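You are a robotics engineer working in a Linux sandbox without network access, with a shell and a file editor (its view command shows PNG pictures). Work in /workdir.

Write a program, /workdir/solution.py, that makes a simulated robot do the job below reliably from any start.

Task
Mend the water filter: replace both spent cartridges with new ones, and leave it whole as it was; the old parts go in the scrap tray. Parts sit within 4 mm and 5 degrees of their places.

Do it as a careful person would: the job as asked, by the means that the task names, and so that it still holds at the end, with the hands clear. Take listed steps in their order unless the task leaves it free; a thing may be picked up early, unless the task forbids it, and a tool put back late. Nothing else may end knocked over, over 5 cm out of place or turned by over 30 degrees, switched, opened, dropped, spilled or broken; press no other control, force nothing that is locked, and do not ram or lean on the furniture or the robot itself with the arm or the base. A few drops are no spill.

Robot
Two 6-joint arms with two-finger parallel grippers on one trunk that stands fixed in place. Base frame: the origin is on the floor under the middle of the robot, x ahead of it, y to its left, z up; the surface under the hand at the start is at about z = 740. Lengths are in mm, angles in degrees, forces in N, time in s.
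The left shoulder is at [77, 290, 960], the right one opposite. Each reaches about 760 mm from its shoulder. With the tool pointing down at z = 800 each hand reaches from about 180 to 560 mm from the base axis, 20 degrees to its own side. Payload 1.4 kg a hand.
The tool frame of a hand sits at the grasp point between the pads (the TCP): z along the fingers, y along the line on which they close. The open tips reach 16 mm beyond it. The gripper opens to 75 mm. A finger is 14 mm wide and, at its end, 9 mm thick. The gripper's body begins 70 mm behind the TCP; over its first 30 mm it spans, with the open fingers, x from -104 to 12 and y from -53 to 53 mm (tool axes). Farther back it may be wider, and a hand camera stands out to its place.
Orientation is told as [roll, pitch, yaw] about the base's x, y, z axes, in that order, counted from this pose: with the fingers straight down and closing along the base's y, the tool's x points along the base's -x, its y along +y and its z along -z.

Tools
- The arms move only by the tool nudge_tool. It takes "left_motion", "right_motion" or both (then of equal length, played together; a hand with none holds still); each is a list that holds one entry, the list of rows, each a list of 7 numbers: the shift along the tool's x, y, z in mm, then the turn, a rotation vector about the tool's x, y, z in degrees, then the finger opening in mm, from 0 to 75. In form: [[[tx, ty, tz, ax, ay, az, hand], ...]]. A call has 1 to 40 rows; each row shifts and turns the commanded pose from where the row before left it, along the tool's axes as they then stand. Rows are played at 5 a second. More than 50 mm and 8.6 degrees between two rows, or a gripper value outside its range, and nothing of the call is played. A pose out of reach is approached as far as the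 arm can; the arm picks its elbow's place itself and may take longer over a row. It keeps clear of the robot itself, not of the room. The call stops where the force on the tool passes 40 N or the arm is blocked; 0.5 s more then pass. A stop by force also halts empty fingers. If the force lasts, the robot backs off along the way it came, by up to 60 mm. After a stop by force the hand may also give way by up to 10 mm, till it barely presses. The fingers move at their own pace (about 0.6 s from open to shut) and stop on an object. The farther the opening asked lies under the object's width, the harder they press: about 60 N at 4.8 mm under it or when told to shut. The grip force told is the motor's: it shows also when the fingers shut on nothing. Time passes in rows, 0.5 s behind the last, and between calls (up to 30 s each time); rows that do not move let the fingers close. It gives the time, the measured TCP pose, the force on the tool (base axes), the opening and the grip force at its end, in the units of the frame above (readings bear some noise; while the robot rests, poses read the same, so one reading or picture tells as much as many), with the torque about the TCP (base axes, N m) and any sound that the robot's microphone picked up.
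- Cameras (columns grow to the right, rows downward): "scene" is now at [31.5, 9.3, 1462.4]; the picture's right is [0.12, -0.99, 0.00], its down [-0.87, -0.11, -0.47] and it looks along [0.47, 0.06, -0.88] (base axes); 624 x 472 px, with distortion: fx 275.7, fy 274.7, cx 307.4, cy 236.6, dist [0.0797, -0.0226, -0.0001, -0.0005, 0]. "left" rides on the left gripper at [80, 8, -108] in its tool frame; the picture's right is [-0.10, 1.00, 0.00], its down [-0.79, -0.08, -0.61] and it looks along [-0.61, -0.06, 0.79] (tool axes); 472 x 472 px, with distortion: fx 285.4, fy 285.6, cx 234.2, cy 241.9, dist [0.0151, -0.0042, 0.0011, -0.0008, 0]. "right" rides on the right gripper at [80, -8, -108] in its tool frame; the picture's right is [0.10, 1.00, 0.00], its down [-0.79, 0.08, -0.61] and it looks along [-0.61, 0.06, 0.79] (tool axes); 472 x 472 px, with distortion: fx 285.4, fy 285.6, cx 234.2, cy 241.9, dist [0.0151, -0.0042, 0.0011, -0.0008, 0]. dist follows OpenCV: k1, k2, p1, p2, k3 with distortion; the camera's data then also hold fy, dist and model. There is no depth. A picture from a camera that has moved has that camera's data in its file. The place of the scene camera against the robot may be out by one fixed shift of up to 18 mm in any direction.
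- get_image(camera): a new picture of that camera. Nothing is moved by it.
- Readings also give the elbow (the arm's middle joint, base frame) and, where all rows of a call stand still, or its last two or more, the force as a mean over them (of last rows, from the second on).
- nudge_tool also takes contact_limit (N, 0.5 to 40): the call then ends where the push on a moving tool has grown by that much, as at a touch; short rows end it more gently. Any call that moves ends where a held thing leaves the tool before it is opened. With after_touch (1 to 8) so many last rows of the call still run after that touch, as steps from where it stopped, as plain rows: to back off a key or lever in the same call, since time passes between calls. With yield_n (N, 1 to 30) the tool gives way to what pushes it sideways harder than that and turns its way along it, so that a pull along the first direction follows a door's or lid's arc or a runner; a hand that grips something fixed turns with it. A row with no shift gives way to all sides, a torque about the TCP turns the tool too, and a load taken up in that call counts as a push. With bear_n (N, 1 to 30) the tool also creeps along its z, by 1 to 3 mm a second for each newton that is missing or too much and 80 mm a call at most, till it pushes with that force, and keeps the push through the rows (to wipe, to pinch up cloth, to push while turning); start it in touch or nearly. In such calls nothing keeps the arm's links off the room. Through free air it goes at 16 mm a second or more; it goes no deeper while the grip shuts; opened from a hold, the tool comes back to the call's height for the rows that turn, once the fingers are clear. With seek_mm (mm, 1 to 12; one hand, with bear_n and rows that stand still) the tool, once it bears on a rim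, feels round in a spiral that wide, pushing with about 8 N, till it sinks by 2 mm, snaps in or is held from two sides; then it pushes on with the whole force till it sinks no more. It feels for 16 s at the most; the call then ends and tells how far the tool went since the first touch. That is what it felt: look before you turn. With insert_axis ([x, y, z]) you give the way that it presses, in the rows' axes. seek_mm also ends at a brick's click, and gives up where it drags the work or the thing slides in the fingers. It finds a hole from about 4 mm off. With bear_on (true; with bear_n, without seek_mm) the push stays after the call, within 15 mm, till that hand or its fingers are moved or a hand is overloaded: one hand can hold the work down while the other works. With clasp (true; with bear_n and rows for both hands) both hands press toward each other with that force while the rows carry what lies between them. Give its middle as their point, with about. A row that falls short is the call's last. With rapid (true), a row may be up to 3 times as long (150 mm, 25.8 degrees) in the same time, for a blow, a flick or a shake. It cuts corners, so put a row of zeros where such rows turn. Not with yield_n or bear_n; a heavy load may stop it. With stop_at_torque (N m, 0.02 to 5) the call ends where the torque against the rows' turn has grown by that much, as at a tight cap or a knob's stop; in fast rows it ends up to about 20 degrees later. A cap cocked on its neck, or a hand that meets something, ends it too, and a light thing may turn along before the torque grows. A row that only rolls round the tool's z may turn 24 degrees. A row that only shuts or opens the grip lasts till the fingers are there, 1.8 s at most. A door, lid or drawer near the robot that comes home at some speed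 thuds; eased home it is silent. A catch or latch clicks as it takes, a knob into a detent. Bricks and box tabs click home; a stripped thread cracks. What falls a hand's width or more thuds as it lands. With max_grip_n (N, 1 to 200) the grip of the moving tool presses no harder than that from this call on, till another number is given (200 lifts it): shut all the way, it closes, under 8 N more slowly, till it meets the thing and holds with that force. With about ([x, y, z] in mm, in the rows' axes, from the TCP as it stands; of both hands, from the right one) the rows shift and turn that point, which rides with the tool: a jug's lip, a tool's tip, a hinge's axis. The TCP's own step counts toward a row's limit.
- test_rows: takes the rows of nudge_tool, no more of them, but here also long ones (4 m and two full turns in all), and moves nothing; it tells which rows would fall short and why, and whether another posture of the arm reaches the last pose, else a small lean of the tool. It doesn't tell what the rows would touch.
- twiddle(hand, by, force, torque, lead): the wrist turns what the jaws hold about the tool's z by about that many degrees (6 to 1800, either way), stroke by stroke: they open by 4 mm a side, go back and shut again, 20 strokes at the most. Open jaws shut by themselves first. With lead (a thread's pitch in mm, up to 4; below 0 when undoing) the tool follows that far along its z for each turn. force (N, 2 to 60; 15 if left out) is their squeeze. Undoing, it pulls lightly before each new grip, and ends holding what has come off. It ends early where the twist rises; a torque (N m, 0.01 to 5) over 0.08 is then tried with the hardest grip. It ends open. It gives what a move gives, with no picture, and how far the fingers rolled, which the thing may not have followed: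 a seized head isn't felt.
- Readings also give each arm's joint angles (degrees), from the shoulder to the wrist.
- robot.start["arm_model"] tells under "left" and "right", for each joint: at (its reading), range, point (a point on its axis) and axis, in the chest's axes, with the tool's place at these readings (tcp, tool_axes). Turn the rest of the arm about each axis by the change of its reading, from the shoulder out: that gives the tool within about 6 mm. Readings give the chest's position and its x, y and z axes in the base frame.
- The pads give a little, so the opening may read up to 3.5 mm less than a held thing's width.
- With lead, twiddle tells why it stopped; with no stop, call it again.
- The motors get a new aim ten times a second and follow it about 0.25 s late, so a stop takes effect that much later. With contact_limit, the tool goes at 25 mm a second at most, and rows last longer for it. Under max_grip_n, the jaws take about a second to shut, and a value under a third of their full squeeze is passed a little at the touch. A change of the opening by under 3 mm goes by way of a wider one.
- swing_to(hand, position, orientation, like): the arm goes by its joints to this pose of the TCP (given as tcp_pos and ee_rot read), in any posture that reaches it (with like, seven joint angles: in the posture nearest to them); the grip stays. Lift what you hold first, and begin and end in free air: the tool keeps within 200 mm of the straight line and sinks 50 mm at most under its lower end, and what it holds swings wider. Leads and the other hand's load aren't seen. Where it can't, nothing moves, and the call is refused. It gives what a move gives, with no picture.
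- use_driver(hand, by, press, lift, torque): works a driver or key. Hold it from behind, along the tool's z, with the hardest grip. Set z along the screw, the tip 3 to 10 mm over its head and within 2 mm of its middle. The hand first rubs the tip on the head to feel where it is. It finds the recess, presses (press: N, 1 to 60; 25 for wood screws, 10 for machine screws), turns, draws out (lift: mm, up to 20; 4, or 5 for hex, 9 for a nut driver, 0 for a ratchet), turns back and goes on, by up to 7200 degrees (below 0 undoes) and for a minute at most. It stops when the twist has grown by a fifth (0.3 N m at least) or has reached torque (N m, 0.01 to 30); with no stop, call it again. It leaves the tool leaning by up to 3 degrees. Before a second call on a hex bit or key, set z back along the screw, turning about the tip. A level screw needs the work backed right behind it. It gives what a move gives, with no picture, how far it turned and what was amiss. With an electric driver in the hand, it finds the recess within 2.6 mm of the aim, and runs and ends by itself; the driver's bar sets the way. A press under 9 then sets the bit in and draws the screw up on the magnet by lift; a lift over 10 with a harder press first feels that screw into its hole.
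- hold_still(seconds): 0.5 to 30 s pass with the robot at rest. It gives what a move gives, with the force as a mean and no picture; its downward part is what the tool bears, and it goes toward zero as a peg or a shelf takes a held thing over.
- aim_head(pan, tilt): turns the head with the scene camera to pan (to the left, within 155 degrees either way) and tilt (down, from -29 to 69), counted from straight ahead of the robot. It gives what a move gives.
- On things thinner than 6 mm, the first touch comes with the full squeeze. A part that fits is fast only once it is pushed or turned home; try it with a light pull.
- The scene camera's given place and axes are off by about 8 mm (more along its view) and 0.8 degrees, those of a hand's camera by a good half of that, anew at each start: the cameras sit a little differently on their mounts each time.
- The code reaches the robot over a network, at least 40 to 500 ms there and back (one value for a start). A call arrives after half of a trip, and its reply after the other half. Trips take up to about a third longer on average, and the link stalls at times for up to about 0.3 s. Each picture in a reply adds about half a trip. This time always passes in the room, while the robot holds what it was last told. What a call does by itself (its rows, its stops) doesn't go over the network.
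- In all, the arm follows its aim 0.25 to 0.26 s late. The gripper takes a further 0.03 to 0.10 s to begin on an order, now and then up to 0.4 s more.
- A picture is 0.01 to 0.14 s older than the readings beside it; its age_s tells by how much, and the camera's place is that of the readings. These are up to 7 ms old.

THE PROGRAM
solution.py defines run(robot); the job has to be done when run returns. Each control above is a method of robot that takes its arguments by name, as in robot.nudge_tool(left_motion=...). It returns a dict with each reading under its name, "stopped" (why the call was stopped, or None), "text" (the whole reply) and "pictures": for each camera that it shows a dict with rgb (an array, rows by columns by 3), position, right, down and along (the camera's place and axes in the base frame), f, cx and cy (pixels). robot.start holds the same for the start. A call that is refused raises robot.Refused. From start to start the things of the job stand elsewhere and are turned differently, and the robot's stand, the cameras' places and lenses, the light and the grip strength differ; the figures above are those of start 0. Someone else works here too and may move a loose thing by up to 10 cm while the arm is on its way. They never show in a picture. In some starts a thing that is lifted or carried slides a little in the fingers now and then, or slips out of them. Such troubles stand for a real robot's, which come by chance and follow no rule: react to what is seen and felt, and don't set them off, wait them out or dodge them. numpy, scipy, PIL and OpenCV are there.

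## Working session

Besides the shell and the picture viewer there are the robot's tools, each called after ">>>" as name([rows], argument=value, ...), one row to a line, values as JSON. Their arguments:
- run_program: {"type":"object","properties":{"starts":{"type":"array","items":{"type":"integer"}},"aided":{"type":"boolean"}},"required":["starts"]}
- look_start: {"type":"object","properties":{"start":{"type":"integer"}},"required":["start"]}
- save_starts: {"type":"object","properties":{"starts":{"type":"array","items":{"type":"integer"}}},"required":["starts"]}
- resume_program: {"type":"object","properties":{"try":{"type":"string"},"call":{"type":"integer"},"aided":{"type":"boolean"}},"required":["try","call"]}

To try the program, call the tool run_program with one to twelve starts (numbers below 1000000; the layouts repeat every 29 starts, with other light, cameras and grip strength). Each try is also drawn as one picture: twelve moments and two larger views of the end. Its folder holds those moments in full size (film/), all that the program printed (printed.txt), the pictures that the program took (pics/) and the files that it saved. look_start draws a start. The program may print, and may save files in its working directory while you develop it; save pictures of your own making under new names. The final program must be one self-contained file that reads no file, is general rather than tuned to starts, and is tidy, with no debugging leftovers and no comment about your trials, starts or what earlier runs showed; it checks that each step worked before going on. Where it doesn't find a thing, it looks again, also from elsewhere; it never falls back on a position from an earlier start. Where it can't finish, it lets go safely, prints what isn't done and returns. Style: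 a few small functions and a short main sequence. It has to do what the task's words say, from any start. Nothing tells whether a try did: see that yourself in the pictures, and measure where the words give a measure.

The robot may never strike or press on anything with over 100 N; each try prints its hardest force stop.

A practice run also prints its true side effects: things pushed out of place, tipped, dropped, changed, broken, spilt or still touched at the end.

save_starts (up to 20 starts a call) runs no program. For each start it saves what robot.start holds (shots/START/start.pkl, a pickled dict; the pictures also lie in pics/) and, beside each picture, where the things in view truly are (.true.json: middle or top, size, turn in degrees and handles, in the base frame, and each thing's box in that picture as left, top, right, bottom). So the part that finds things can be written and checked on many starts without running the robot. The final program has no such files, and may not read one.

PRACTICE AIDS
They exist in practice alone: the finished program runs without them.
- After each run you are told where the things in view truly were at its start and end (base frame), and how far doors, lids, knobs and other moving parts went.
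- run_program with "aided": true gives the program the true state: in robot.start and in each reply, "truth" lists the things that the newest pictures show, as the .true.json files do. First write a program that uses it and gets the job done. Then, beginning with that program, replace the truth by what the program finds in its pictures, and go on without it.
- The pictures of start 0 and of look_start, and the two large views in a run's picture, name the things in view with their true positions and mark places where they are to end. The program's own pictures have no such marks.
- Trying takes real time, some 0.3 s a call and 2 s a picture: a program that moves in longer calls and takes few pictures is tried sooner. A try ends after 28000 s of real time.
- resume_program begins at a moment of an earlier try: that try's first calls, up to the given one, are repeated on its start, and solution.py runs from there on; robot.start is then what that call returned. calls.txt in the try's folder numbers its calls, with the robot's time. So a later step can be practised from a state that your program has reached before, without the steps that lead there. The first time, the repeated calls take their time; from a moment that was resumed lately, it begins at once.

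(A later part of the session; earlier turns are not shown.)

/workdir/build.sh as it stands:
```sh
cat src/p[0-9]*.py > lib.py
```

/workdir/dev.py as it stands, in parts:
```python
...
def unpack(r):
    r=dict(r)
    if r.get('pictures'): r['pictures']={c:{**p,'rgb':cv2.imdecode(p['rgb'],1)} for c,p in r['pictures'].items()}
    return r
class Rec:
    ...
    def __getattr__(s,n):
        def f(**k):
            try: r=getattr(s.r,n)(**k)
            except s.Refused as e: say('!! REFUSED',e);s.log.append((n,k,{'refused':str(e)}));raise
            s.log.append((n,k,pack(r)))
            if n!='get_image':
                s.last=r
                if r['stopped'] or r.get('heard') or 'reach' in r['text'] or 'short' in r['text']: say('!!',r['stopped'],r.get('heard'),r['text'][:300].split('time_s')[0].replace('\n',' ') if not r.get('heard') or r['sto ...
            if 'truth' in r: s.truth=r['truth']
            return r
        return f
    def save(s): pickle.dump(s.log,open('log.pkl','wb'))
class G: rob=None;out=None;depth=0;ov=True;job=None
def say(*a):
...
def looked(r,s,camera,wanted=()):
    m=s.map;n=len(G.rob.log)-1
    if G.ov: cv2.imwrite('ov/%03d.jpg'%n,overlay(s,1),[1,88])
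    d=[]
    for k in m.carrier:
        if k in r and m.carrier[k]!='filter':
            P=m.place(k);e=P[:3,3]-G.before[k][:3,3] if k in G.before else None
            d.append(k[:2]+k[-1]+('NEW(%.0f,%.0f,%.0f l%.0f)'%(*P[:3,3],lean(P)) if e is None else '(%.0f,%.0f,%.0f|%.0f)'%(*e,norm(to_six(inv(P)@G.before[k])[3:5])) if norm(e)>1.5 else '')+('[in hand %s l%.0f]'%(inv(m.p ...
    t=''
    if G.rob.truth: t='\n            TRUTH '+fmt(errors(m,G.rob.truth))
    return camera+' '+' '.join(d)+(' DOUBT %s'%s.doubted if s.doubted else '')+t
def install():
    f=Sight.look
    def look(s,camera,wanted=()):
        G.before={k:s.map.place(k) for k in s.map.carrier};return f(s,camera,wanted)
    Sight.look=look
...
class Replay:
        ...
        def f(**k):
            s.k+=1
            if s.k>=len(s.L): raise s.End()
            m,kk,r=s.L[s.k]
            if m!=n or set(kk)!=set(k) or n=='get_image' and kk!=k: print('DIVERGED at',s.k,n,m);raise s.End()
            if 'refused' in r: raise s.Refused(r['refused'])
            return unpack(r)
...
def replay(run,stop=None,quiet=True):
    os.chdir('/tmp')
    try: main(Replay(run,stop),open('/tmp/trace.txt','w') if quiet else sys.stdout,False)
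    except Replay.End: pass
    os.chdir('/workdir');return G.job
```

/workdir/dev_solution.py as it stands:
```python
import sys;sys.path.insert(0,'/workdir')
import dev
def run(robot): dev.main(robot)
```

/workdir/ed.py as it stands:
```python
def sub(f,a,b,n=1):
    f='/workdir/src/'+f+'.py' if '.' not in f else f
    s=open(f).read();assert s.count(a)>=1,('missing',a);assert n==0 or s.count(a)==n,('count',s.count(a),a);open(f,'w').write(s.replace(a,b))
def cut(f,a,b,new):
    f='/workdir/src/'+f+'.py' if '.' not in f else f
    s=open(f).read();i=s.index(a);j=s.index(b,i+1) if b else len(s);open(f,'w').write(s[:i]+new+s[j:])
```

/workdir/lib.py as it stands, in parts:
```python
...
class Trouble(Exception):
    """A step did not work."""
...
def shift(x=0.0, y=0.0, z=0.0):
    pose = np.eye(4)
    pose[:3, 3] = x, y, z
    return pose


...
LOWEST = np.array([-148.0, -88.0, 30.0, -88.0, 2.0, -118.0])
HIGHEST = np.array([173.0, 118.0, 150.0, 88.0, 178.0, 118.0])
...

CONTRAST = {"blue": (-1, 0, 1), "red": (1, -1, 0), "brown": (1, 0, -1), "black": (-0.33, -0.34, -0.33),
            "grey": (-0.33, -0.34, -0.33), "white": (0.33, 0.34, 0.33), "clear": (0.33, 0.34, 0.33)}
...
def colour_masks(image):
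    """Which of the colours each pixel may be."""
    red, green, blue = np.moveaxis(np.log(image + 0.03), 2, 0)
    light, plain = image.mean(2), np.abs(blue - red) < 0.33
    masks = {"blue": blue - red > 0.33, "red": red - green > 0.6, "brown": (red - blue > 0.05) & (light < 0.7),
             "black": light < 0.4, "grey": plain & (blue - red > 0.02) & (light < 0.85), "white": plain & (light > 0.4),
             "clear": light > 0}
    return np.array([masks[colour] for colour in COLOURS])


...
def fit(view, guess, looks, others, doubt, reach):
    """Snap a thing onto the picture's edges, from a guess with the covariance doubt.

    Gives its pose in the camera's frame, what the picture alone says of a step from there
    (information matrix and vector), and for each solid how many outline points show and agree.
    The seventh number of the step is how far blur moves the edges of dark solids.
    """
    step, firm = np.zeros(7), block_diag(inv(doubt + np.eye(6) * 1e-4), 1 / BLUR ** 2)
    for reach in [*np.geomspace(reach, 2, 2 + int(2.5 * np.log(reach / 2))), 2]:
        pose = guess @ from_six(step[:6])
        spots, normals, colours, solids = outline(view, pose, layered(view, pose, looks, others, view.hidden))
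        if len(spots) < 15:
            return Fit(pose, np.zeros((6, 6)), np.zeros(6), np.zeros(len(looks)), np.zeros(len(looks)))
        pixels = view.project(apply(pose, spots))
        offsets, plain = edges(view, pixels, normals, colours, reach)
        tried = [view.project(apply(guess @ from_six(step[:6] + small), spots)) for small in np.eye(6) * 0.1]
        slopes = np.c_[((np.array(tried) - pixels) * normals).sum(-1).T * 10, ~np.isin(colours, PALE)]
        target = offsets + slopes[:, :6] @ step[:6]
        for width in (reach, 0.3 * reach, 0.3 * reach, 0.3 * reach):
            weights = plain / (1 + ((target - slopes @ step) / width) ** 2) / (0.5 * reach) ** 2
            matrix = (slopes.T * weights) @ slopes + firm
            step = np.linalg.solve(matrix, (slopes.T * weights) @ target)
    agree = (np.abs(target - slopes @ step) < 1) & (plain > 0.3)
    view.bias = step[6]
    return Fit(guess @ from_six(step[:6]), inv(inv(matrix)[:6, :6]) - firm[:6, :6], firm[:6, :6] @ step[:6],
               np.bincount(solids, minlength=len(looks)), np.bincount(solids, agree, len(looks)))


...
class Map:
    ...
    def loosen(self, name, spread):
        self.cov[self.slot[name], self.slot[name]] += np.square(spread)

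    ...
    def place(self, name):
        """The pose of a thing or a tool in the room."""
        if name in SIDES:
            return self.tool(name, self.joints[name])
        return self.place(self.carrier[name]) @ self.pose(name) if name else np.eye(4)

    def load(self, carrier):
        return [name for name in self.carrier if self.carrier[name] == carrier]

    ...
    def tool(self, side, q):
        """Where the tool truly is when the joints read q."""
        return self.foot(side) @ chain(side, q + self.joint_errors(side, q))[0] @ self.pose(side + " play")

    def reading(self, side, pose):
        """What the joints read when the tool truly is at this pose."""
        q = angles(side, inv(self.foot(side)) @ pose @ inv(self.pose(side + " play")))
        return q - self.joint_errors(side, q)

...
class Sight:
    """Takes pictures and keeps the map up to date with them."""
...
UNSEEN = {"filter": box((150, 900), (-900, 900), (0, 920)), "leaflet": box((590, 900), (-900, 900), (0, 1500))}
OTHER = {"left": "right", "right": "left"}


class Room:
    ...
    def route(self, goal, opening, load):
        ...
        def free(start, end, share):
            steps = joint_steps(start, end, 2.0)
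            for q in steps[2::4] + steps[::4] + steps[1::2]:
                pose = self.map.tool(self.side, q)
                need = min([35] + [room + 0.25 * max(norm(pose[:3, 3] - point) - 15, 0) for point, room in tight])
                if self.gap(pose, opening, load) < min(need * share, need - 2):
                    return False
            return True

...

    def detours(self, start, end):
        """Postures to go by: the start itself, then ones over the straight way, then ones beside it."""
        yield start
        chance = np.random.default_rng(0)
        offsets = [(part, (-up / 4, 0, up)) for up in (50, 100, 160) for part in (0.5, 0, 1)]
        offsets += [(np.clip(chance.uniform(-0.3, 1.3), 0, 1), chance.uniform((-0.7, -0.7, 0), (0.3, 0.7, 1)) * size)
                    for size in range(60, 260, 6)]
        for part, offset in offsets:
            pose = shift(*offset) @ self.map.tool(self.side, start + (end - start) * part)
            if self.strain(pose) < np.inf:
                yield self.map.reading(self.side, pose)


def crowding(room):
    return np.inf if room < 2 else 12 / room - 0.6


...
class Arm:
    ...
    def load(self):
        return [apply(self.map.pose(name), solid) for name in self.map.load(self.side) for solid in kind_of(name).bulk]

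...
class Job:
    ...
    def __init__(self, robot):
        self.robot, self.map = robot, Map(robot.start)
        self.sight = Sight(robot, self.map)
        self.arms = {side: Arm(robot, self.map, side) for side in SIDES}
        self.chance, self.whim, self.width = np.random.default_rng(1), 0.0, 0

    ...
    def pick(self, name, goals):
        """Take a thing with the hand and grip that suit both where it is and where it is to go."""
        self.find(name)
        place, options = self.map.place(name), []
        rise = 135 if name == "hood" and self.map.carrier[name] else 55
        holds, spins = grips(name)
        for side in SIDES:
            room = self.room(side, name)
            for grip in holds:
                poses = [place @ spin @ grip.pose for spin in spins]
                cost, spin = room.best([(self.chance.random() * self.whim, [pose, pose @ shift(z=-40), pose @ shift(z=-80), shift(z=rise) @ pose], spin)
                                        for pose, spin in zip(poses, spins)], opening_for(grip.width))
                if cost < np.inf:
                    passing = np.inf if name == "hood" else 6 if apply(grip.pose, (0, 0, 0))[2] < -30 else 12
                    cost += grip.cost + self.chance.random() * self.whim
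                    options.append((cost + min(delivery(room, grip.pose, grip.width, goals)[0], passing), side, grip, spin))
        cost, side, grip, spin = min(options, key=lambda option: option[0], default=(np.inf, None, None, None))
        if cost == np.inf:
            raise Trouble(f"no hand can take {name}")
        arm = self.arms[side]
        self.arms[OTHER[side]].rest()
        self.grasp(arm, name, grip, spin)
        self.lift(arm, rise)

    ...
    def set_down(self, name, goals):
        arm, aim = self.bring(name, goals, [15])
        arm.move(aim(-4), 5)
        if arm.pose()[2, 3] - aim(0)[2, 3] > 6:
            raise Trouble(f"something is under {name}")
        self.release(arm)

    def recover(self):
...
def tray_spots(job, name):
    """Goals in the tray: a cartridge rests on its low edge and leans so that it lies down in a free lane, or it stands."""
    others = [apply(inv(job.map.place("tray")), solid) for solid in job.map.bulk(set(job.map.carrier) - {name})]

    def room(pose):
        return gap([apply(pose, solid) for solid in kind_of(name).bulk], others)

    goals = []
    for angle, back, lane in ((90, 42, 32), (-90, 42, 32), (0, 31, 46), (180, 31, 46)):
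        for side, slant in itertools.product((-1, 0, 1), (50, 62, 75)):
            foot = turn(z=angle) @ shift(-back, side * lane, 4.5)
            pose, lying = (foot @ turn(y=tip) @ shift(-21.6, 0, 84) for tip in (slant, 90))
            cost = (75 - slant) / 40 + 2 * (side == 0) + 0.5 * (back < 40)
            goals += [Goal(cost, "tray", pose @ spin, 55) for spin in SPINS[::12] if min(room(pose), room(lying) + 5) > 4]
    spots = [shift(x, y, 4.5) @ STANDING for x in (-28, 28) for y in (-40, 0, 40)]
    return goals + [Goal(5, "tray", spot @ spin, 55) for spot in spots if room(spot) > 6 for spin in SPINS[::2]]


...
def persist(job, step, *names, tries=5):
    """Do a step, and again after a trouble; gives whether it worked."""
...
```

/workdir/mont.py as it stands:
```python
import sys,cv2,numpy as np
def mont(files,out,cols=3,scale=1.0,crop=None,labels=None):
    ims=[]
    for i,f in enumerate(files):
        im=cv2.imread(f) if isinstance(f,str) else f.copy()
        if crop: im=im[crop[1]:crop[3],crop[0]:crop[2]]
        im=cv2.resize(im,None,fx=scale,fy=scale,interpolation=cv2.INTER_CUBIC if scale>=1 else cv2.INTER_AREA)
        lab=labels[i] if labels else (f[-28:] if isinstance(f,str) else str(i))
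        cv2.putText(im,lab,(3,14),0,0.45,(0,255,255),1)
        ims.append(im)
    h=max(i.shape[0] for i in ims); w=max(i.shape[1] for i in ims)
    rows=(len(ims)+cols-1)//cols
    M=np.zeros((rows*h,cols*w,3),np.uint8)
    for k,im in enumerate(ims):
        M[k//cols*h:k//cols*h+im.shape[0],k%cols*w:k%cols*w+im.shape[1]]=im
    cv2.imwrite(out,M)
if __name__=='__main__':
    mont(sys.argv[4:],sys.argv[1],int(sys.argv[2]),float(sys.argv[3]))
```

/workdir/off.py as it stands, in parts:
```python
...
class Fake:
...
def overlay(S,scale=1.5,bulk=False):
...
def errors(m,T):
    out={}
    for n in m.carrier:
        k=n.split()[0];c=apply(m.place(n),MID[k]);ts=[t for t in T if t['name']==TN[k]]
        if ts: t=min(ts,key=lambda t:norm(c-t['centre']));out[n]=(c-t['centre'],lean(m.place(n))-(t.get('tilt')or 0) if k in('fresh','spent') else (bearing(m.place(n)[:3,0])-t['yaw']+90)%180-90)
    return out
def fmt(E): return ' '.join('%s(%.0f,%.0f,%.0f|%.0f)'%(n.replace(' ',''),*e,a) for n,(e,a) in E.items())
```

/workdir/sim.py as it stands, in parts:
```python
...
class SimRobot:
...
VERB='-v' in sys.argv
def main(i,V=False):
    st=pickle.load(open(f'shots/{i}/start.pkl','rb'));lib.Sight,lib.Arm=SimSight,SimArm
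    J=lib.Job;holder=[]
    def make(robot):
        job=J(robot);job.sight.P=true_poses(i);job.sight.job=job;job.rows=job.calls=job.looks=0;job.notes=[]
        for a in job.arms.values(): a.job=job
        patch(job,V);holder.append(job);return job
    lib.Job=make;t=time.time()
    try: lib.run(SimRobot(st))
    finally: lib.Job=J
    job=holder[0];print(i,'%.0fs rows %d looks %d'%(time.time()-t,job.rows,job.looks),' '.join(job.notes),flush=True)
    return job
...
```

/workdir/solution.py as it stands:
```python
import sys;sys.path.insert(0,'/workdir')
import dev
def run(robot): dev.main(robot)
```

```bash
cd /workdir && cat > e.py <<'E'
from ed import *
sub('p3','"brown": (1, 0, -1)','"brown": (0, 1.6, -1.6)')
sub('p3','''"brown": (red - blue > 0.05) & (light < 0.7),
             "black": light < 0.4, "grey": plain & (blue - red > 0.02) & (light < 0.85), "white": plain & (light > 0.4),
             "clear": light > 0}''','''"black": light < 0.4,
             "brown": (red - blue > 0.05) & (red - green < 0.55) & (light < 0.75), "white": plain & (light > 0.4),
             "grey": plain & (blue - red > 0.02) & (light < 0.85), "clear": light > 0}''')
sub('p3','    view.bias = step[6]\n','')
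sub('p9','((90, 42, 32), (-90, 42, 32), (0, 31, 46), (180, 31, 46))','((90, 35, 32), (-90, 35, 32), (0, 27, 44), (180, 27, 44))')
sub('p9','(back < 40)','(back < 30)')
sub('p8','''            raise Trouble(f"something is under {name}")
''','''            raise Trouble(f"something is under {name}")
        self.map.loosen("tray", np.array([3, 3, 0, 0, 0, 2]) * (goals[0].support == "tray"))
''')
cut('p6','    def detours','def crowding','''    def detours(self, start, end):
        """Postures to go by: the start itself, then ones over the straight way, then ones beside it."""
        yield start
        offsets = [(part, (-back, 0, up)) for up, back in ((50, 15), (60, 70), (120, 50), (160, 130)) for part in (0.5, 0, 1)]
        offsets += [(np.clip(CHANCE.uniform(-0.5, 1.4), 0, 1), CHANCE.uniform((-0.8, -0.7, 0), (0.3, 0.7, 1)) * size)
                    for size in range(60, 260, 4)]
        for part, offset in offsets:
            pose = shift(*offset) @ self.map.tool(self.side, start + (end - start) * part)
            yield np.clip(self.map.reading(self.side, pose), LOWEST + 2, HIGHEST - 2)


''')
sub('p6','OTHER = {"left": "right", "right": "left"}','OTHER = {"left": "right", "right": "left"}\nCHANCE = np.random.default_rng(0)')
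sub('p6','for q in steps[2::4] + steps[::4] + steps[1::2]:','for q in steps[::-4] + steps[-3::-4] + steps[-2::-2]:')
sub('p8','self.chance, self.whim, self.width = np.random.default_rng(1), 0.0, 0','self.whim, self.width = 0.0, 0')
sub('p8','self.chance.','CHANCE.',0)
sub('sim.py',"def main(i,V=False):","""def persist(job,step,*names):
    try: step(job,*names);return True
    except Trouble as t: print('   FAIL',step.__name__,names,t);return step.__name__=='let_go'
lib.persist=persist
def main(i,V=False):""")
sub('sim.py',"    try: lib.run(SimRobot(st))","    lib.print=lambda *a:0\n    try: lib.run(SimRobot(st))")
E
python3 e.py; sh build.sh; cat > r1.py <<'E'
from dev import *
job=replay(sys.argv[1],int(sys.argv[2]));os.system('tail -n %s /tmp/trace.txt'%sys.argv[3]);cv2.imwrite('v/a.png',overlay(job.sight,1.5))
E
export OMP_NUM_THREADS=1; (python3 sim.py 0 1 5 13 21 22 23 25 26 > /tmp/sim.txt 2>&1 &) ; python3 r1.py 015_start9 73 4; sleep 200; cut -c1-330 /tmp/sim.txt
```

```text
 27   79   set_down hood
 27   79    bring hood
 27   79     pick hood
 28   81      =travel (380,-65,969 t25 h36) r miss [ 69.9  53.7 -38.9] [ 18.3 -14.   28. ] F[-2 -2 -4] w59.1
take_off_hood : the hand did not get hold of hood
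DIVERGED at 29 get_image nudge_tool
calls 29 t 81.0 cpu 32
0 58s rows 998 looks 48 ho:rw59 t30 h-14 ->(477,-478) t30 h-30 l0| sp:l t25 h-104 ->(366,-208) t37 h0 l62| sp:r t35 h31 ->(392,-272) t15 h-180 l50| fr:l t35 h-75 ->(384,-52) t35 h-74 l0| fr:lLOW t5 h141 fr:r t72 h-2 ->(401,18) t55 h-14 l0| ho:rw59 t30 h-30 ->(390,-17) t30 h-14 l0|
1 26s rows 921 looks 48 ho:rw59 t60 h-13 ->(594,-440) t60 h0 l0| sp:r t55 h-28 ->(492,-222) t5 h-0 l50| sp:r t55 h17 ->(492,-158) t5 h-0 l50| fr:l t35 h0 ->(488,10) t35 h-58 l0| fr:lLOW t35 h-42 fr:r t71 h70 ->(504,81) t55 h-13 l0| ho:rw59 t60 h0 ->(491,46) t60 h-13 l0|
5 22s rows 857 looks 44 ho:rw59 t30 h-1 ->(397,-598) t30 h-30 l0| sp:r t35 h-61 ->(392,-308) t15 h180 l50| sp:r t35 h44 ->(392,-372) t15 h180 l50| fr:l t35 h-15 ->(336,-155) t35 h-61 l0| fr:l t35 h-30 ->(337,-81) t35 h-61 l0| ho:rw59 t30 h-30 ->(333,-119) t30 h-1 l0|
13 17s rows 850 looks 44 ho:rw59 t30 h4 ->(437,-518) t30 h-30 l0| sp:r t45 h-11 ->(442,-322) t5 h180 l50| sp:r t45 h34 ->(442,-258) t5 h-180 l50| fr:l t35 h-15 ->(438,-64) t35 h-56 l0| fr:l t35 h-30 ->(432,10) t35 h-41 l0| ho:rw59 t30 h-30 ->(433,-28) t30 h4 l0|
21 23s rows 963 looks 48 ho:rw59 t30 h32 ->(477,-478) t30 h-30 l0| sp:r t55 h17 ->(442,-272) t5 h-0 l50| sp:r t45 h47 ->(442,-208) t5 h-180 l50| fr:lLOW t16 h-39 fr:r t79 h58 ->(451,-23) t25 h2 l0| fr:l t35 h-15 ->(412,41) t35 h-43 l0| ho:rw59 t30 h-30 ->(430,6) t30 h32 l0|
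22 16s rows 854 looks 44 ho:rw59 t60 h2 ->(594,-400) t60 h0 l0| sp:r t70 h-13 ->(492,-172) t20 h-0 l50| sp:r t55 h32 ->(492,-108) t5 h-0 l50| fr:lLOW t17 h6 ->(507,50) t65 h-43 l0| fr:l t35 h-15 ->(506,121) t35 h-13 l0| ho:rw59 t60 h0 ->(503,84) t60 h2 l0|
23 18s rows 907 looks 44 ho:rw59 t50 h-1 ->(595,-400) t50 h0 l0| sp:l t15 h-91 ->(476,-108) t65 h0 l50| sp:r t55 h29 ->(492,-172) t5 h-0 l50| fr:l t35 h-30 ->(439,50) t35 h-61 l0| fr:lLOW t21 h-1 ->(438,127) t65 h-61 l0| ho:rw59 t50 h0 ->(435,86) t50 h-1 l0|
25 24s rows 907 looks 44 ho:rw59 t30 h-2 ->(437,-438) t30 h-30 l0| sp:l t35 h-77 ->(366,-158) t27 h0 l62| sp:r t35 h43 ->(392,-222) t15 h-180 l50| fr:l t35 h60 ->(351,-8) t35 h-62 l0| fr:l t35 h-60 ->(353,66) t35 h-47 l0| ho:rw59 t30 h-30 ->(349,28) t30 h-2 l0|
```

```bash
cd /workdir && cat > e.py <<'E'
from ed import *
sub('dev.py',"        G.before={k:s.map.place(k) for k in s.map.carrier};return f(s,camera,wanted)","        G.states[len(G.rob.log)]=pickle.dumps((s.map,s.doubted,camera,list(wanted)))\n        G.before={k:s.map.place(k) for k in s.map.carrier};return f(s,camera,wanted)")
sub('dev.py',"class G: rob=None;","class G: states={};limit=450;rob=None;")
sub('dev.py',"def save(s): pickle.dump(s.log,open('log.pkl','wb'))","def save(s): pickle.dump(s.log,open('log.pkl','wb'));pickle.dump(G.states,open('states.pkl','wb'))")
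sub('dev.py',"        def f(**k):\n            try: r=getattr(s.r,n)(**k)","        def f(**k):\n            if len(s.log)>G.limit: raise RuntimeError('call limit')\n            try: r=getattr(s.r,n)(**k)")
sub('dev.py',"    if G.rob.truth: t='\\n            TRUTH '+fmt(errors(m,G.rob.truth))","""    if G.rob.truth:
        E=errors(m,G.rob.truth);c=E['filter'][0]*(1,1,0) if 'filter' in E else 0
        t=' ERR '+fmt({k:(e-c,a) for k,(e,a) in E.items() if k in r and (norm(e-c)>4 or abs(a)>2.5)})""")
open('dev.py','a').write('''
def state(run,call):
    """a Sight as it was before the look at this call"""
    L=pickle.load(open(f'/workdir/runs/{run}/log.pkl','rb'));m,d,c,w=pickle.loads(pickle.load(open(f'/workdir/runs/{run}/states.pkl','rb'))[call])
    S=Sight(Fake(unpack(L[call][2])),m);S.doubted=d
    class R: log=[0]*(call+1);last={'time_s':0};truth=L[call][2].get('truth')
    G.rob=R;G.out=sys.stdout;G.ov=False
    return S,c,w
''')
E
python3 e.py; echo "G.limit=330" >/dev/null; sed -i 's/limit=450/limit=330/' dev.py; python3 -c "import solution"
```

```text
(no output)
```

>>> run_program(starts=[9,0,22], aided=true)

```text
start 9: the program ran to its end; ended at 502 s after 217 calls; force stops 0; side effects: filter fresh is still touched; picture: runs/016_start9/film.png
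truly, at the start (base frame, mm): water filter middle [447.0, -35.0, 828.0], turned -87.0 degrees; filter hood middle [450.0, -14.0, 839.0], turned -87.0 degrees; fresh cartridge middle [385.0, 252.0, 794.0], turned 60.0 degrees; fresh cartridge middle [382.0, 172.0, 794.0], turned 141.0 degrees; spent cartridge middle [448.0, 23.0, 825.0], turned -87.0 degrees; spent cartridge middle [452.0, -51.0, 825.0], turned -87.0 degrees; filter scrap top [435.0, -240.0, 744.0], turned -90.0 degrees; scrap tray middle [435.0, -240.0, 755.0], turned -90.0 degrees; cartridge holder middle [470.0, 200.0, 751.0], turned -90.0 degrees; filter leaflet middle [649.0, 31.0, 873.0], turned -88.0 degrees
truly, at the end (base frame, mm): water filter middle [445.0, -36.0, 828.0], turned -86.0 degrees; filter hood middle [515.0, -566.0, 809.0], turned -120.0 degrees; fresh cartridge middle [458.0, -60.0, 860.0], turned 9.0 degrees; fresh cartridge middle [382.0, 172.0, 794.0], turned 141.0 degrees; spent cartridge middle [417.0, -208.0, 766.0], turned -90.0 degrees; spent cartridge middle [419.0, -269.0, 766.0], turned -89.0 degrees; filter scrap top [435.0, -240.0, 744.0], turned -90.0 degrees; filter leaflet middle [649.0, 31.0, 873.0], turned -88.0 degrees; scrap tray middle [435.0, -240.0, 755.0], turned -90.0 degrees; cartridge holder middle [470.0, 200.0, 751.0], turned -90.0 degrees
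install fresh 1: fresh 1 did not click
install fresh 1: fresh 1 did not click
install fresh 1: fresh 1 did not click
install fresh 1: fresh 1 did not click
install fresh 1: fresh 1 did not click
let_go : fresh 1 cannot be passed to the other hand
let_go : fresh 1 cannot be passed to the other hand
let_go : fresh 1 cannot be passed to the other hand
let_go : fresh 1 cannot be passed to the other hand
let_go : fresh 1 cannot be passed to the other hand
Not done: install fresh 1
Not done: install fresh 2
Not done: put_on_hood
Not done: scrap spent 1
Not done: scrap spent 2
calls 218 t 437.6 cpu 209

start 0: the program ran to its end; ended at 486 s after 173 calls; force stops 0; side effects: filter fresh is still touched; picture: runs/016_start0/film.png
truly, at the start (base frame, mm): water filter middle [383.0, -38.0, 828.0], turned -104.0 degrees; filter hood middle [393.0, -18.0, 839.0], turned -104.0 degrees; fresh cartridge middle [320.0, 189.0, 794.0], turned -78.0 degrees; fresh cartridge middle [357.0, 278.0, 762.0], turned 52.0 degrees; spent cartridge middle [401.0, 18.0, 825.0], turned -104.0 degrees; spent cartridge middle [384.0, -54.0, 825.0], turned -104.0 degrees; filter scrap top [385.0, -240.0, 744.0], turned -90.0 degrees; cartridge holder middle [438.0, 179.0, 751.0], turned -87.0 degrees; scrap tray middle [385.0, -240.0, 755.0], turned -90.0 degrees; filter leaflet middle [602.0, -39.0, 873.0], turned -94.0 degrees
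truly, at the end (base frame, mm): water filter middle [383.0, -38.0, 828.0], turned -104.0 degrees; filter hood middle [395.0, -560.0, 809.0], turned -121.0 degrees; fresh cartridge middle [384.0, -55.0, 825.0], turned -69.0 degrees; fresh cartridge middle [325.0, -21.0, 1008.0], turned 39.0 degrees; spent cartridge middle [381.0, -227.0, 766.0], turned -89.0 degrees; spent cartridge middle [387.0, -271.0, 766.0], turned -89.0 degrees; filter scrap top [385.0, -240.0, 744.0], turned -90.0 degrees; filter leaflet middle [602.0, -39.0, 873.0], turned -94.0 degrees; cartridge holder middle [438.0, 179.0, 751.0], turned -87.0 degrees; scrap tray middle [385.0, -240.0, 755.0], turned -90.0 degrees
install fresh 1: filter is not where it was
install fresh 2: the right arm was stopped
install fresh 2: fresh 2 cannot be passed to the other hand
install fresh 2: fresh 2 cannot be passed to the other hand
install fresh 2: fresh 2 cannot be passed to the other hand
install fresh 2: fresh 2 cannot be passed to the other hand
let_go : the right arm was stopped
let_go : the right arm was stopped
let_go : the right arm was stopped
let_go : the right arm was stopped
let_go : the right arm was stopped
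Not done: install fresh 2
Not done: put_on_hood
Not done: scrap spent 1
Not done: scrap spent 2
calls 174 t 486.2 cpu 228

start 22: the program ran to its end; ended at 819 s after 293 calls; force stops 0; side effects: none; picture: runs/016_start22/film.png
truly, at the start (base frame, mm): water filter middle [505.0, 62.0, 828.0], turned -88.0 degrees; filter hood middle [509.0, 84.0, 839.0], turned -88.0 degrees; fresh cartridge middle [605.0, 329.0, 782.0], turned 56.0 degrees; fresh cartridge middle [437.0, 240.0, 794.0], turned 48.0 degrees; spent cartridge middle [507.0, 121.0, 825.0], turned -88.0 degrees; spent cartridge middle [510.0, 47.0, 825.0], turned -88.0 degrees; filter scrap top [485.0, -140.0, 744.0], turned -90.0 degrees; scrap tray middle [485.0, -140.0, 755.0], turned -90.0 degrees; cartridge holder middle [520.0, 300.0, 751.0], turned -90.0 degrees
truly, at the end (base frame, mm): water filter middle [501.0, 61.0, 828.0], turned -85.0 degrees; filter hood middle [517.0, -473.0, 809.0], turned -121.0 degrees; fresh cartridge middle [605.0, 329.0, 782.0], turned 56.0 degrees; fresh cartridge middle [437.0, 240.0, 794.0], turned 48.0 degrees; spent cartridge middle [315.0, -395.0, 794.0], turned -34.0 degrees; spent cartridge middle [465.0, -149.0, 766.0], turned -89.0 degrees; filter scrap top [485.0, -140.0, 744.0], turned -90.0 degrees; cartridge holder middle [520.0, 300.0, 751.0], turned -90.0 degrees
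scrap spent 2: spent 2 cannot be brought to its place
scrap spent 2: spent 2 cannot be brought to its place
scrap spent 2: spent 2 cannot be brought to its place
scrap spent 2: spent 2 cannot be brought to its place
scrap spent 2: spent 2 cannot be brought to its place
Not done: scrap spent 2
Not done: install fresh 1
Not done: install fresh 2
Not done: put_on_hood
Not done: scrap spent 1
Not done: scrap spent 2
calls 294 t 818.8 cpu 325
```

```bash
cd /workdir && cat > tr.sh <<'E'
# tr.sh run from to : trace lines by call number
awk -v a=$2 -v b=$3 '$1>=a && $1<=b' runs/$1/trace.txt | sed -E 's/ +/ /g; s/\[ /[/g' | cut -c1-${4:-190}
E
grep -n "install\|TROUBLE" runs/016_start9/trace.txt | head -5; sh tr.sh 016_start9 100 150
```

```text
113: 94  218  install fresh 1
144:131  294   TROUBLE fresh 1 did not click
147:132  295  install fresh 1
162:148  326   TROUBLE fresh 1 did not click
165:149  328  install fresh 1
100 236 =move (369,265,859 t35 h-15) l miss [-0.6 0.2 -2.7] [0. 0.5 -0.1] F[0 0 0] w61.8
100 236 =settle l miss [-0.6 0.2 -2.7] [0. 0.5 -0.1] F[0 0 0] w61.8
101 236 =look left fir let fr1 fr2 ERR 
102 240 =move (389,259,830 t35 h-15) l miss [-2.2 0.9 -2.6] [-0.1 0.7 -0.3] F[0 0 -1] w61.8
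109 249 =settle l miss [-0.8 0.6 -0.4] [-0.2 0.1 -0.1] F[0 0 0] w61.8
110 251 =jaws 0 F[-1 1 0] w43.1
111 253 =move (388,259,855 t35 h-15) l miss [-1.3 0.5 -1.7] [0.1 0.2 -0.1] F[0 0 -2] w43.1
112 255 =move (388,259,885 t35 h-15) l miss [-1.2 0.8 -0.2] [-0. -0. -0.2] F[-1 0 -3] w43.1
113 255 =look left fir let fr1(7,-3,-6|8)[in hand [-7.6 0.2 -7.2] l9] fr2 ERR fresh1(-3,1,-5|9)
114 262 =travel (452,-39,918 t43 h-41) l miss [-0.1 -0.6 -3.6] [-0. 0.5 -0.1] F[0 0 -2] w43.1
115 264 =move (452,-39,918 t43 h-41) l miss [-0. -0.4 -3.4] [-0. 0.5 -0.1] F[0 0 -1] w43.1
115 264 =settle l miss [-0. -0.4 -3.4] [-0. 0.5 -0.1] F[0 0 -1] w43.1
116 264 =look left try(1,1,-0|0) fir(1,2,0|0) sp1(2,2,-1|0) hod let(1,2,0|0) fr1(-2,7,4|7)[in hand [-3.8 0.2 -9.9] l6] DOUBT {'spent 2'} ERR hood(4,-7,-1|1)
117 270 =move (455,-40,882 t36 h-40) l miss [1. 1.6 -1.2] [0. 0.1 -0.2] F[-5 6 -3] w43.1
119 273 =settle l miss [0.6 0.3 -0.7] [-0. 0. -0.1] F[-2 3 -2] w43.1
120 273 =look left try sp1 let DOUBT {'hood', 'spent 2'} ERR 
121 279 =move (455,-40,877 t36 h-40) l miss [1.3 -1.1 3.4] [0. -0.7 -0.2] F[-2 2 -1] w43.1
128 289 =settle l miss [-0.3 0.1 -2.2] [0. 0.2 -0.1] F[0 0 -2] w43.1
129 291 =move (455,-40,862 t36 h-40) l miss [3.6 -3.4 11.4] [0.1 -1.2 -0.2] F[1 0 2] w43.1
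130 292 =push 5 z872.6 F[-1 4 4] w43.1
131 294 =push 0 z873.9 F[-2 3 0] w43.1
131 294 TROUBLE fresh 1 did not click
131 294 recover 
132 295 =move (459,-43,894 t38 h-40) l miss [-0.7 -0.4 -3.2] [0. 0.3 -0. ] F[-1 1 -2] w43.1
132 295 install fresh 1
132 295 bring fresh 1
133 295 =look left try fir(-3,-1,0|0) sp1 hod let fr1(-2,2,1|2)[in hand [-1.3 0.4 -11.7] l3] DOUBT {'spent 2'} ERR filter(0,0,-0|3) hood(5,-6,-0|1) leaflet(3,3,1|1) fresh1(-2,4,1|1)
134 301 =travel (456,-43,914 t34 h-52) l miss [-1.4 -0.6 -0.1] [-0. 0.1 -0.2] F[-2 1 -2] w43.1
135 302 =move (456,-43,914 t34 h-52) l miss [-0.3 -1.6 1.9] [-0.2 -0.2 -0.1] F[2 -2 0] w43.1
135 302 =settle l miss [-0.3 -1.6 1.9] [-0.2 -0.2 -0.1] F[2 -2 0] w43.1
136 302 =look left try fir sp1 let fr1(-2,-1,1|1)[in hand [-0.6 0.3 -12.1] l1] DOUBT {'spent 2'} ERR filter(0,0,-0|3) leaflet(3,2,1|1) fresh1(-2,4,2|-0)
137 308 =move (457,-43,880 t34 h-52) l miss [-2. -0.2 1. ] [0.2 0.2 0.4] F[0 0 -1] w43.1
142 314 =settle l miss [0.2 -0. -0.2] [0. 0. 0.2] F[-3 2 -2] w43.1
143 314 =look left try fir sp1 let fr1[in hand [-1.5 0.7 -11.6] l1] DOUBT {'spent 2'} ERR filter(0,0,-0|3) leaflet(3,2,1|1) fresh1(-2,4,1|-0)
144 320 =move (456,-42,876 t34 h-52) l miss [0.3 -0.8 0.4] [0. -0.2 0.2] F[-1 1 -1] w43.1
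145 321 =settle l miss [0.1 -0.7 0.3] [0. -0.1 0.2] F[-2 1 -1] w43.1
146 323 =move (456,-42,861 t34 h-52) l miss [4.6 -4.3 12.8] [-0.3 -1.7 0.4] F[-1 1 2] w43.1
147 325 =push 5 z872.7 F[0 0 6] w43.1
148 326 =push 0 z874.0 F[-1 0 0] w43.1
148 326 TROUBLE fresh 1 did not click
148 326 recover 
149 328 =move (461,-47,894 t36 h-52) l miss [-0.2 -1.9 -3.7] [0.1 0.3 -0. ] F[2 -1 -2] w43.1
149 328 install fresh 1
149 328 bring fresh 1
150 328 =look left try fir sp1 let fr1[in hand [-1.2 0.7 -11.8] l2] DOUBT {'spent 2'} ERR filter(0,0,-0|3) leaflet(3,2,1|1) fresh1(-2,4,2|1)
```

```bash
cd /workdir && python3 mont.py v/a.png 4 1 runs/016_start9/ov/{101,113,116,120,133,136,143,150}.jpg
```

```text
(no output)
```

View /workdir/v/a.png

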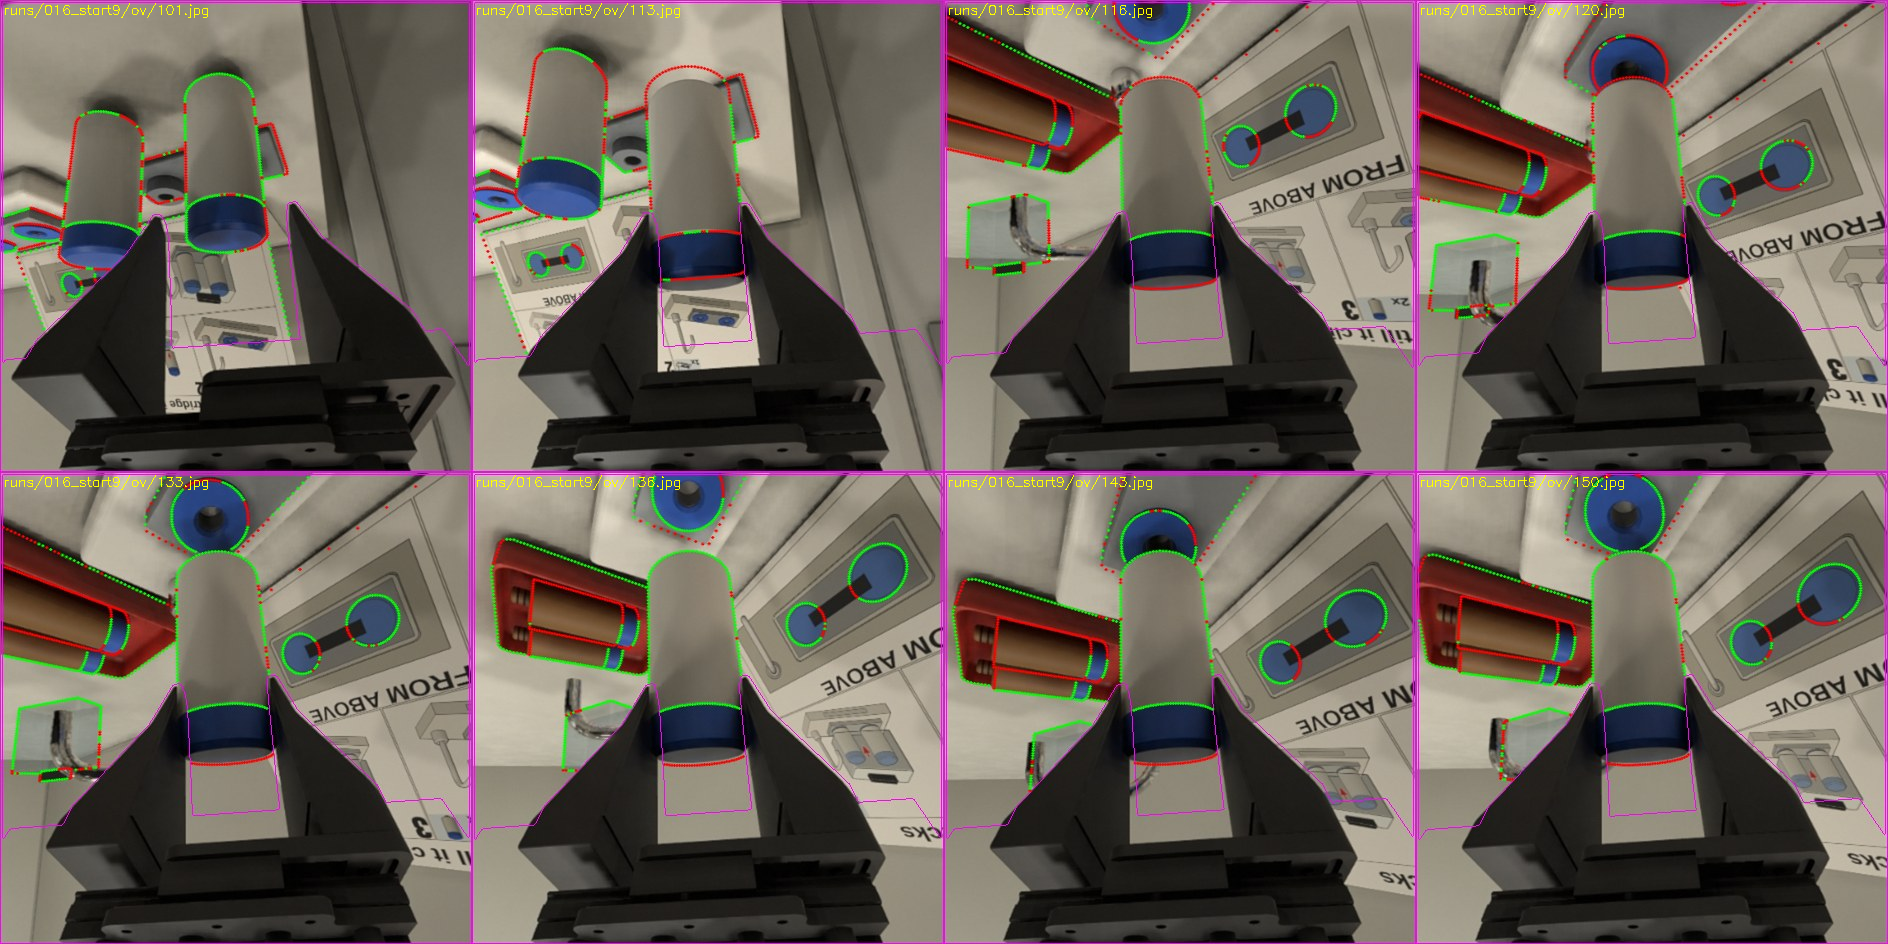

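```bash
cd /workdir && sh tr.sh 016_start0 100 175 170 | grep -v "=settle\|=move" | head -70
```

```text
102 248 =look left let hor fr1[in hand [-2.2 -0.2 -11. ] l0] DOUBT {'spent 2'} ERR leaflet(4,-1,0|-1)
103 254 =travel (388,-50,914 t35 h-59) l miss [-1.8 -1.2 2.2] [-0. -0.4 0.4] F[-2 2 -1] w42.9
105 255 =look left try fir sp1(1,1,-1|0) hod let(1,2,0|0) DOUBT {'spent 2'} ERR hood(0,-6,-0|1)
110 264 =look left try fir sp1 let fr1(7,-13,-8|7)[in hand [-16.3 2.4 -5.5] l7] DOUBT {'spent 2'} ERR leaflet(4,-1,0|-0) fresh1(3,-4,-7|7)
110 264 TROUBLE filter is not where it was
110 264 recover 
111 268 install fresh 1
111 268 bring fresh 1
112 268 =look left try fir sp1 let DOUBT {'spent 2'} ERR leaflet(4,-1,0|-0)
113 272 =travel (380,-37,920 t43 h-53) l miss [1.2 0.7 -1.9] [-0.1 0.4 -0.2] F[1 -1 -1] w42.9
115 274 =look left try fir sp1 hod let fr1(-6,10,4|5)[in hand [-6.1 -0.5 -9.1] l5] DOUBT {'spent 2'} ERR hood(-1,-7,-0|1)
122 285 =look left try fir sp1 hod let fr1(-3,3,0|1)[in hand [-1.7 -0.5 -10.1] l1] DOUBT {'spent 2'} ERR hood(-1,-8,0|2)
132 301 =push 5 z869.7 F[0 0 4] w42.8
133 303 =push 9 z865.2 F[0 -1 4] w42.8
134 304 =push 13 z862.6 F[1 -1 11] w42.8
135 306 !! None snap 
135 306 =push 17 z857.9 F[0 1 14] w42.8
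136 307 =push 0 z860.8 F[-3 3 -1] w42.8
136 307 release fresh 1 at [391. -48. 870.9] lean 1
137 309 =jaws 56 F[-1 1 0] w56.5
139 311 =look left try fir(1,1,-0|0) sp1 hod let fr1 DOUBT {'spent 2'} ERR hood(-1,-8,-0|2)
139 311 mount fresh 1 [array([1.3, 1.3]), array([75. , 1.3])]
139 311 install fresh 2
139 311 bring fresh 2
139 311 pick fresh 2
139 311 grasp left fresh 2 (366,286,767 t5 h141) grip (4,0,-48 t95 h180)
140 317 =jaws 62 F[1 0 0] w61.7
141 321 =travel (371,282,847 t5 h141) l miss [-1.8 1.8 -0.5] [-0.2 0.7 -0.4] F[-3 2 0] w61.7
144 323 =look left fir hor fr2(1,-2,-0|2) DOUBT {'spent 2'} ERR 
146 326 =look left hor fr2 DOUBT {'spent 2'} ERR 
152 336 =jaws 0 F[-2 0 -1] w42.1
155 340 =look left fr2(1,-0,1|0)[in hand [3.1 -0.4 -47.6] l91] DOUBT {'spent 2'} ERR fresh2(-0,3,3|1)
155 340 hand_over fresh 2
156 352 =travel (330,-12,1010 t45 h-80) l miss [1.3 0.8 2.8] [-0.7 -0.5 0.3] F[2 0 0] w42.1
157 352 =look left try fir hod let fr2[in hand [2.8 -0.4 -47.2] l125] DOUBT {'spent 2'} ERR hood(-1,-8,-0|2) leaflet(4,-2,1|-0)
157 352 grasp right fresh 2 (304,-2,990 t73 h-2) grip (-1,0,-11 t55 h0)
158 356 =jaws 62 F[0 0 0] w61.8
159 365 !! None None 
159 365 TROUBLE the right arm was stopped
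159 365 recover 
159 365 install fresh 2
159 365 bring fresh 2
160 365 =look left try fir hod let fr2[in hand [2.5 -0.6 -47.2] l125] DOUBT {'spent 2'} ERR hood(-1,-8,-0|2) leaflet(4,-2,1|-0)
160 365 hand_over fresh 2
160 365 TROUBLE fresh 2 cannot be passed to the other hand
160 365 recover 
160 365 install fresh 2
160 365 bring fresh 2
161 365 =look left try fir hod let fr2[in hand [2.6 -0.8 -47.2] l124] DOUBT {'spent 2'} ERR hood(-1,-8,0|2) leaflet(4,-2,1|-0)
161 365 hand_over fresh 2
161 365 TROUBLE fresh 2 cannot be passed to the other hand
161 365 recover 
161 365 install fresh 2
161 365 bring fresh 2
162 365 =look left try fir hod let fr2[in hand [2.5 -0.7 -47.2] l125] DOUBT {'spent 2'} ERR hood(-1,-9,0|2) leaflet(4,-2,1|-0)
162 365 hand_over fresh 2
162 365 TROUBLE fresh 2 cannot be passed to the other hand
162 365 recover 
162 365 install fresh 2
162 365 bring fresh 2
163 365 =look left try fir hod let fr2[in hand [2.5 -1.1 -47.1] l124] DOUBT {'spent 2'} ERR hood(-1,-9,0|2) leaflet(4,-2,1|-0)
163 365 hand_over fresh 2
163 365 TROUBLE fresh 2 cannot be passed to the other hand
163 365 let_go 
163 365 recover 
163 365 set_down fresh 2
163 365 bring fresh 2
164 365 =look left try fir hod let fr2[in hand [2.1 -1. -47.1] l125] DOUBT {'spent 2'} ERR hood(-1,-9,0|2) leaflet(4,-2,1|-0) fresh2(-1,4,-0|2)
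164 365 hand_over fresh 2
165 408 !! None None 
```

```bash
cd /workdir && sh tr.sh 016_start22 5 130 170 | grep -v "=settle\|=move\|=jaws\|=travel\|bring\|set_down" | head -60
```

```text
 5 10 =look scene tryNEW(481,-132,740 l0) firNEW(505,93,740 l0) letNEW(715,139,740 l0) horNEW(516,309,740 l0) fr1NEW(434,250,840 l0) fr2NEW(638,339,806 l50) ERR fresh2(1,
 7 26 =look left try(-8,-5,-0|0) fir(-8,-5,-0|0) let(-7,-6,0|0) ERR 
 9 31 =look left fir(-1,-1,-0|0) let(-2,-1,0|0) hor fr2(-2,-2,5|2) ERR 
 12 44 =look right fir(-1,-3,-0|0) let(-1,-4,0|0) hor(-0,-3,0|0) fr1(-1,-3,1|0) fr2(-0,-4,0|0) ERR 
 14 52 =look right fir(3,1,-0|0) let(3,4,0|0) hor(1,2,0|0) fr1 DOUBT {'fresh 2'} ERR 
 16 57 =look right try(2,0,0|0) DOUBT {'fresh 2'} ERR 
 18 62 =look left let fr2 ERR 
 18 62 take_off_hood 
 18 62 pick hood
 19 68 grasp right hood (493,85,908 t60 h2) grip (-0,-6,138 t60 h90)
 23 77 =look right fir let fr2 ERR 
 27 82 =look right fir let fr2 ERR 
 35 98 =look right hod(21,2,3|10)[in hand [0.7 -2.6 138.8] l10] let ERR hood(10,2,-0|1)
 38 109 =look right hod[in hand [0.9 -1.5 138.7] l0] ERR hood(10,-4,1|1)
 43 116 =look right hod[in hand [1. -2.2 138.8] l1] ERR hood(10,-5,1|1)
 44 118 release hood at [526.5 -484.2 744.5] lean 1
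 47 122 =look right hod(-1,1,-3|2) ERR hood(12,-7,2|3)
 47 122 scrap spent 1
 47 122 pick spent 1
 47 122 grasp right spent 1 (502,46,859 t55 h-13) grip (-1,0,-11 t55 h0)
 58 146 =look right fir let ERR 
 60 148 =look right fir let ERR 
 67 162 !! None pop 
 68 162 =look right fir sp1(-1,1,-3|2)[in hand [-0.1 -0.7 -8.9] l2] let ERR 
 74 174 =look right try sp1(1,0,-2|1)[in hand [-2. -0.9 -8.5] l52] let ERR 
 77 180 =look right try sp1[in hand [-2.2 -0.9 -8.6] l50] ERR 
 78 183 release spent 1 at [495.2 -174.2 815.3] lean 49
 81 186 =look right try sp1(5,22,-47|42) let ERR spent1(-3,-2,4|2)
 81 186 scrap spent 2
 81 186 pick spent 2
 81 186 grasp right spent 2 (495,117,821 t50 h32) grip (-4,0,-49 t50 h0)
 85 200 =look right fir let fr1(-1,-1,1|0) fr2 DOUBT {'holder'} ERR 
 87 203 =look right fir let fr1 fr2 DOUBT {'holder'} ERR 
 96 220 !! None pop 
 97 220 =look right fir sp2(-1,-0,-1|0)[in hand [-3.5 -0.3 -46.5] l3] fr1 fr2 DOUBT {'holder'} ERR filter(0,0,-1|-3) spent2(-4,-1,-2|1) fresh1(-5,-3,0|1) fresh2(-6,-1,-1|
 97 220 hand_over spent 2
 99 248 =look right let DOUBT {'holder'} ERR leaflet(-4,0,1|-0)
 99 248 grasp left spent 2 (404,89,1015 t67 h-93) grip (4,0,-49 t110 h180)
103 259 =look left try(4,0,-0|0) fir(3,-0,0|0) sp2(7,2,2|1)[in hand [-6.8 -2.2 -46.2] l44] hod(-1,0,-1|2) let(3,0,0|0) DOUBT {'holder', 'spent 1'} ERR hood(7,-9,-0|3) lea
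107 266 =look left try(4,-0,-0|0) fir(3,-0,0|0) sp2(3,-0,0|0)[in hand [-7. -2.8 -46.1] l43] hod DOUBT {'holder', 'spent 1'} ERR hood(5,-8,-1|3)
113 276 =look left try(2,0,-0|0) sp2(2,-3,-1|0)[in hand [5.7 1.4 -50.2] l44] hod let DOUBT {'holder', 'spent 1'} ERR hood(4,-9,-1|3) leaflet(-5,2,1|0)
113 276 hand_over spent 2
116 304 =look left fir sp2[in hand [5.8 1.5 -49.9] l109] let hor fr1 DOUBT {'spent 1'} ERR leaflet(-4,2,1|0) holder(-7,-1,-0|1) fresh1(-5,-3,0|1)
116 304 grasp right spent 2 (378,151,994 t90 h90) grip (-1,0,-10 t45 h0)
120 317 =look right sp2[in hand [5.5 1.1 -50.3] l109] fr1 DOUBT {'spent 1'} ERR spent2(-4,-1,0|0) fresh1(-5,-3,0|1)
124 323 =look right sp2[in hand [5.3 1. -50.6] l109] fr1 DOUBT {'spent 1'} ERR spent2(-4,-1,-1|0) fresh1(-5,-2,0|1)
```

```bash
cd /workdir && python3 - <<'E'
import pickle
L=pickle.load(open('runs/016_start0/log.pkl','rb'))
print(L[159][2]['text'][:700])
E
python3 mont.py v/a.png 4 0.9 runs/016_start0/ov/{105,110,144,157}.jpg runs/016_start22/ov/{027,035,047,081,097,107,113,124}.jpg
```

```text
time_s: 365.2
left_tcp_pos: [330.8, -11.7, 1004.4]
left_ee_rot: [-33.5, -27.8, -27.1]
left_wrist_force: [2.1, -1.1, 0.4]
left_torque: [0.08, 0.04, 0.02]
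left_width: 42.1
left_finger_force: 59.9
left_joint angles: [37.0, 11.0, 0.0, 94.9, 41.2, 61.5, 10.0]
left_elbow: [117.8, 259.2, 1217.0]
right_tcp_pos: [184.4, 3.4, 1068.1]
right_ee_rot: [-56.3, 39.0, 111.6]
right_wrist_force: [-0.4, 1.5, 2.5]
right_torque: [0.02, 0.1, -0.05]
right_width: 61.8
right_finger_force: 0.0
right_joint angles: [96.5, 19.7, 0.0, 89.8, 86.0, 153.4, -27.0]
right_elbow: [50.3, -190.5, 1211.7]
right hand out of reach, approached as far as the arm can: row 30 (row 30: the arm would meet the robot's body; short by 24.0 mm
```

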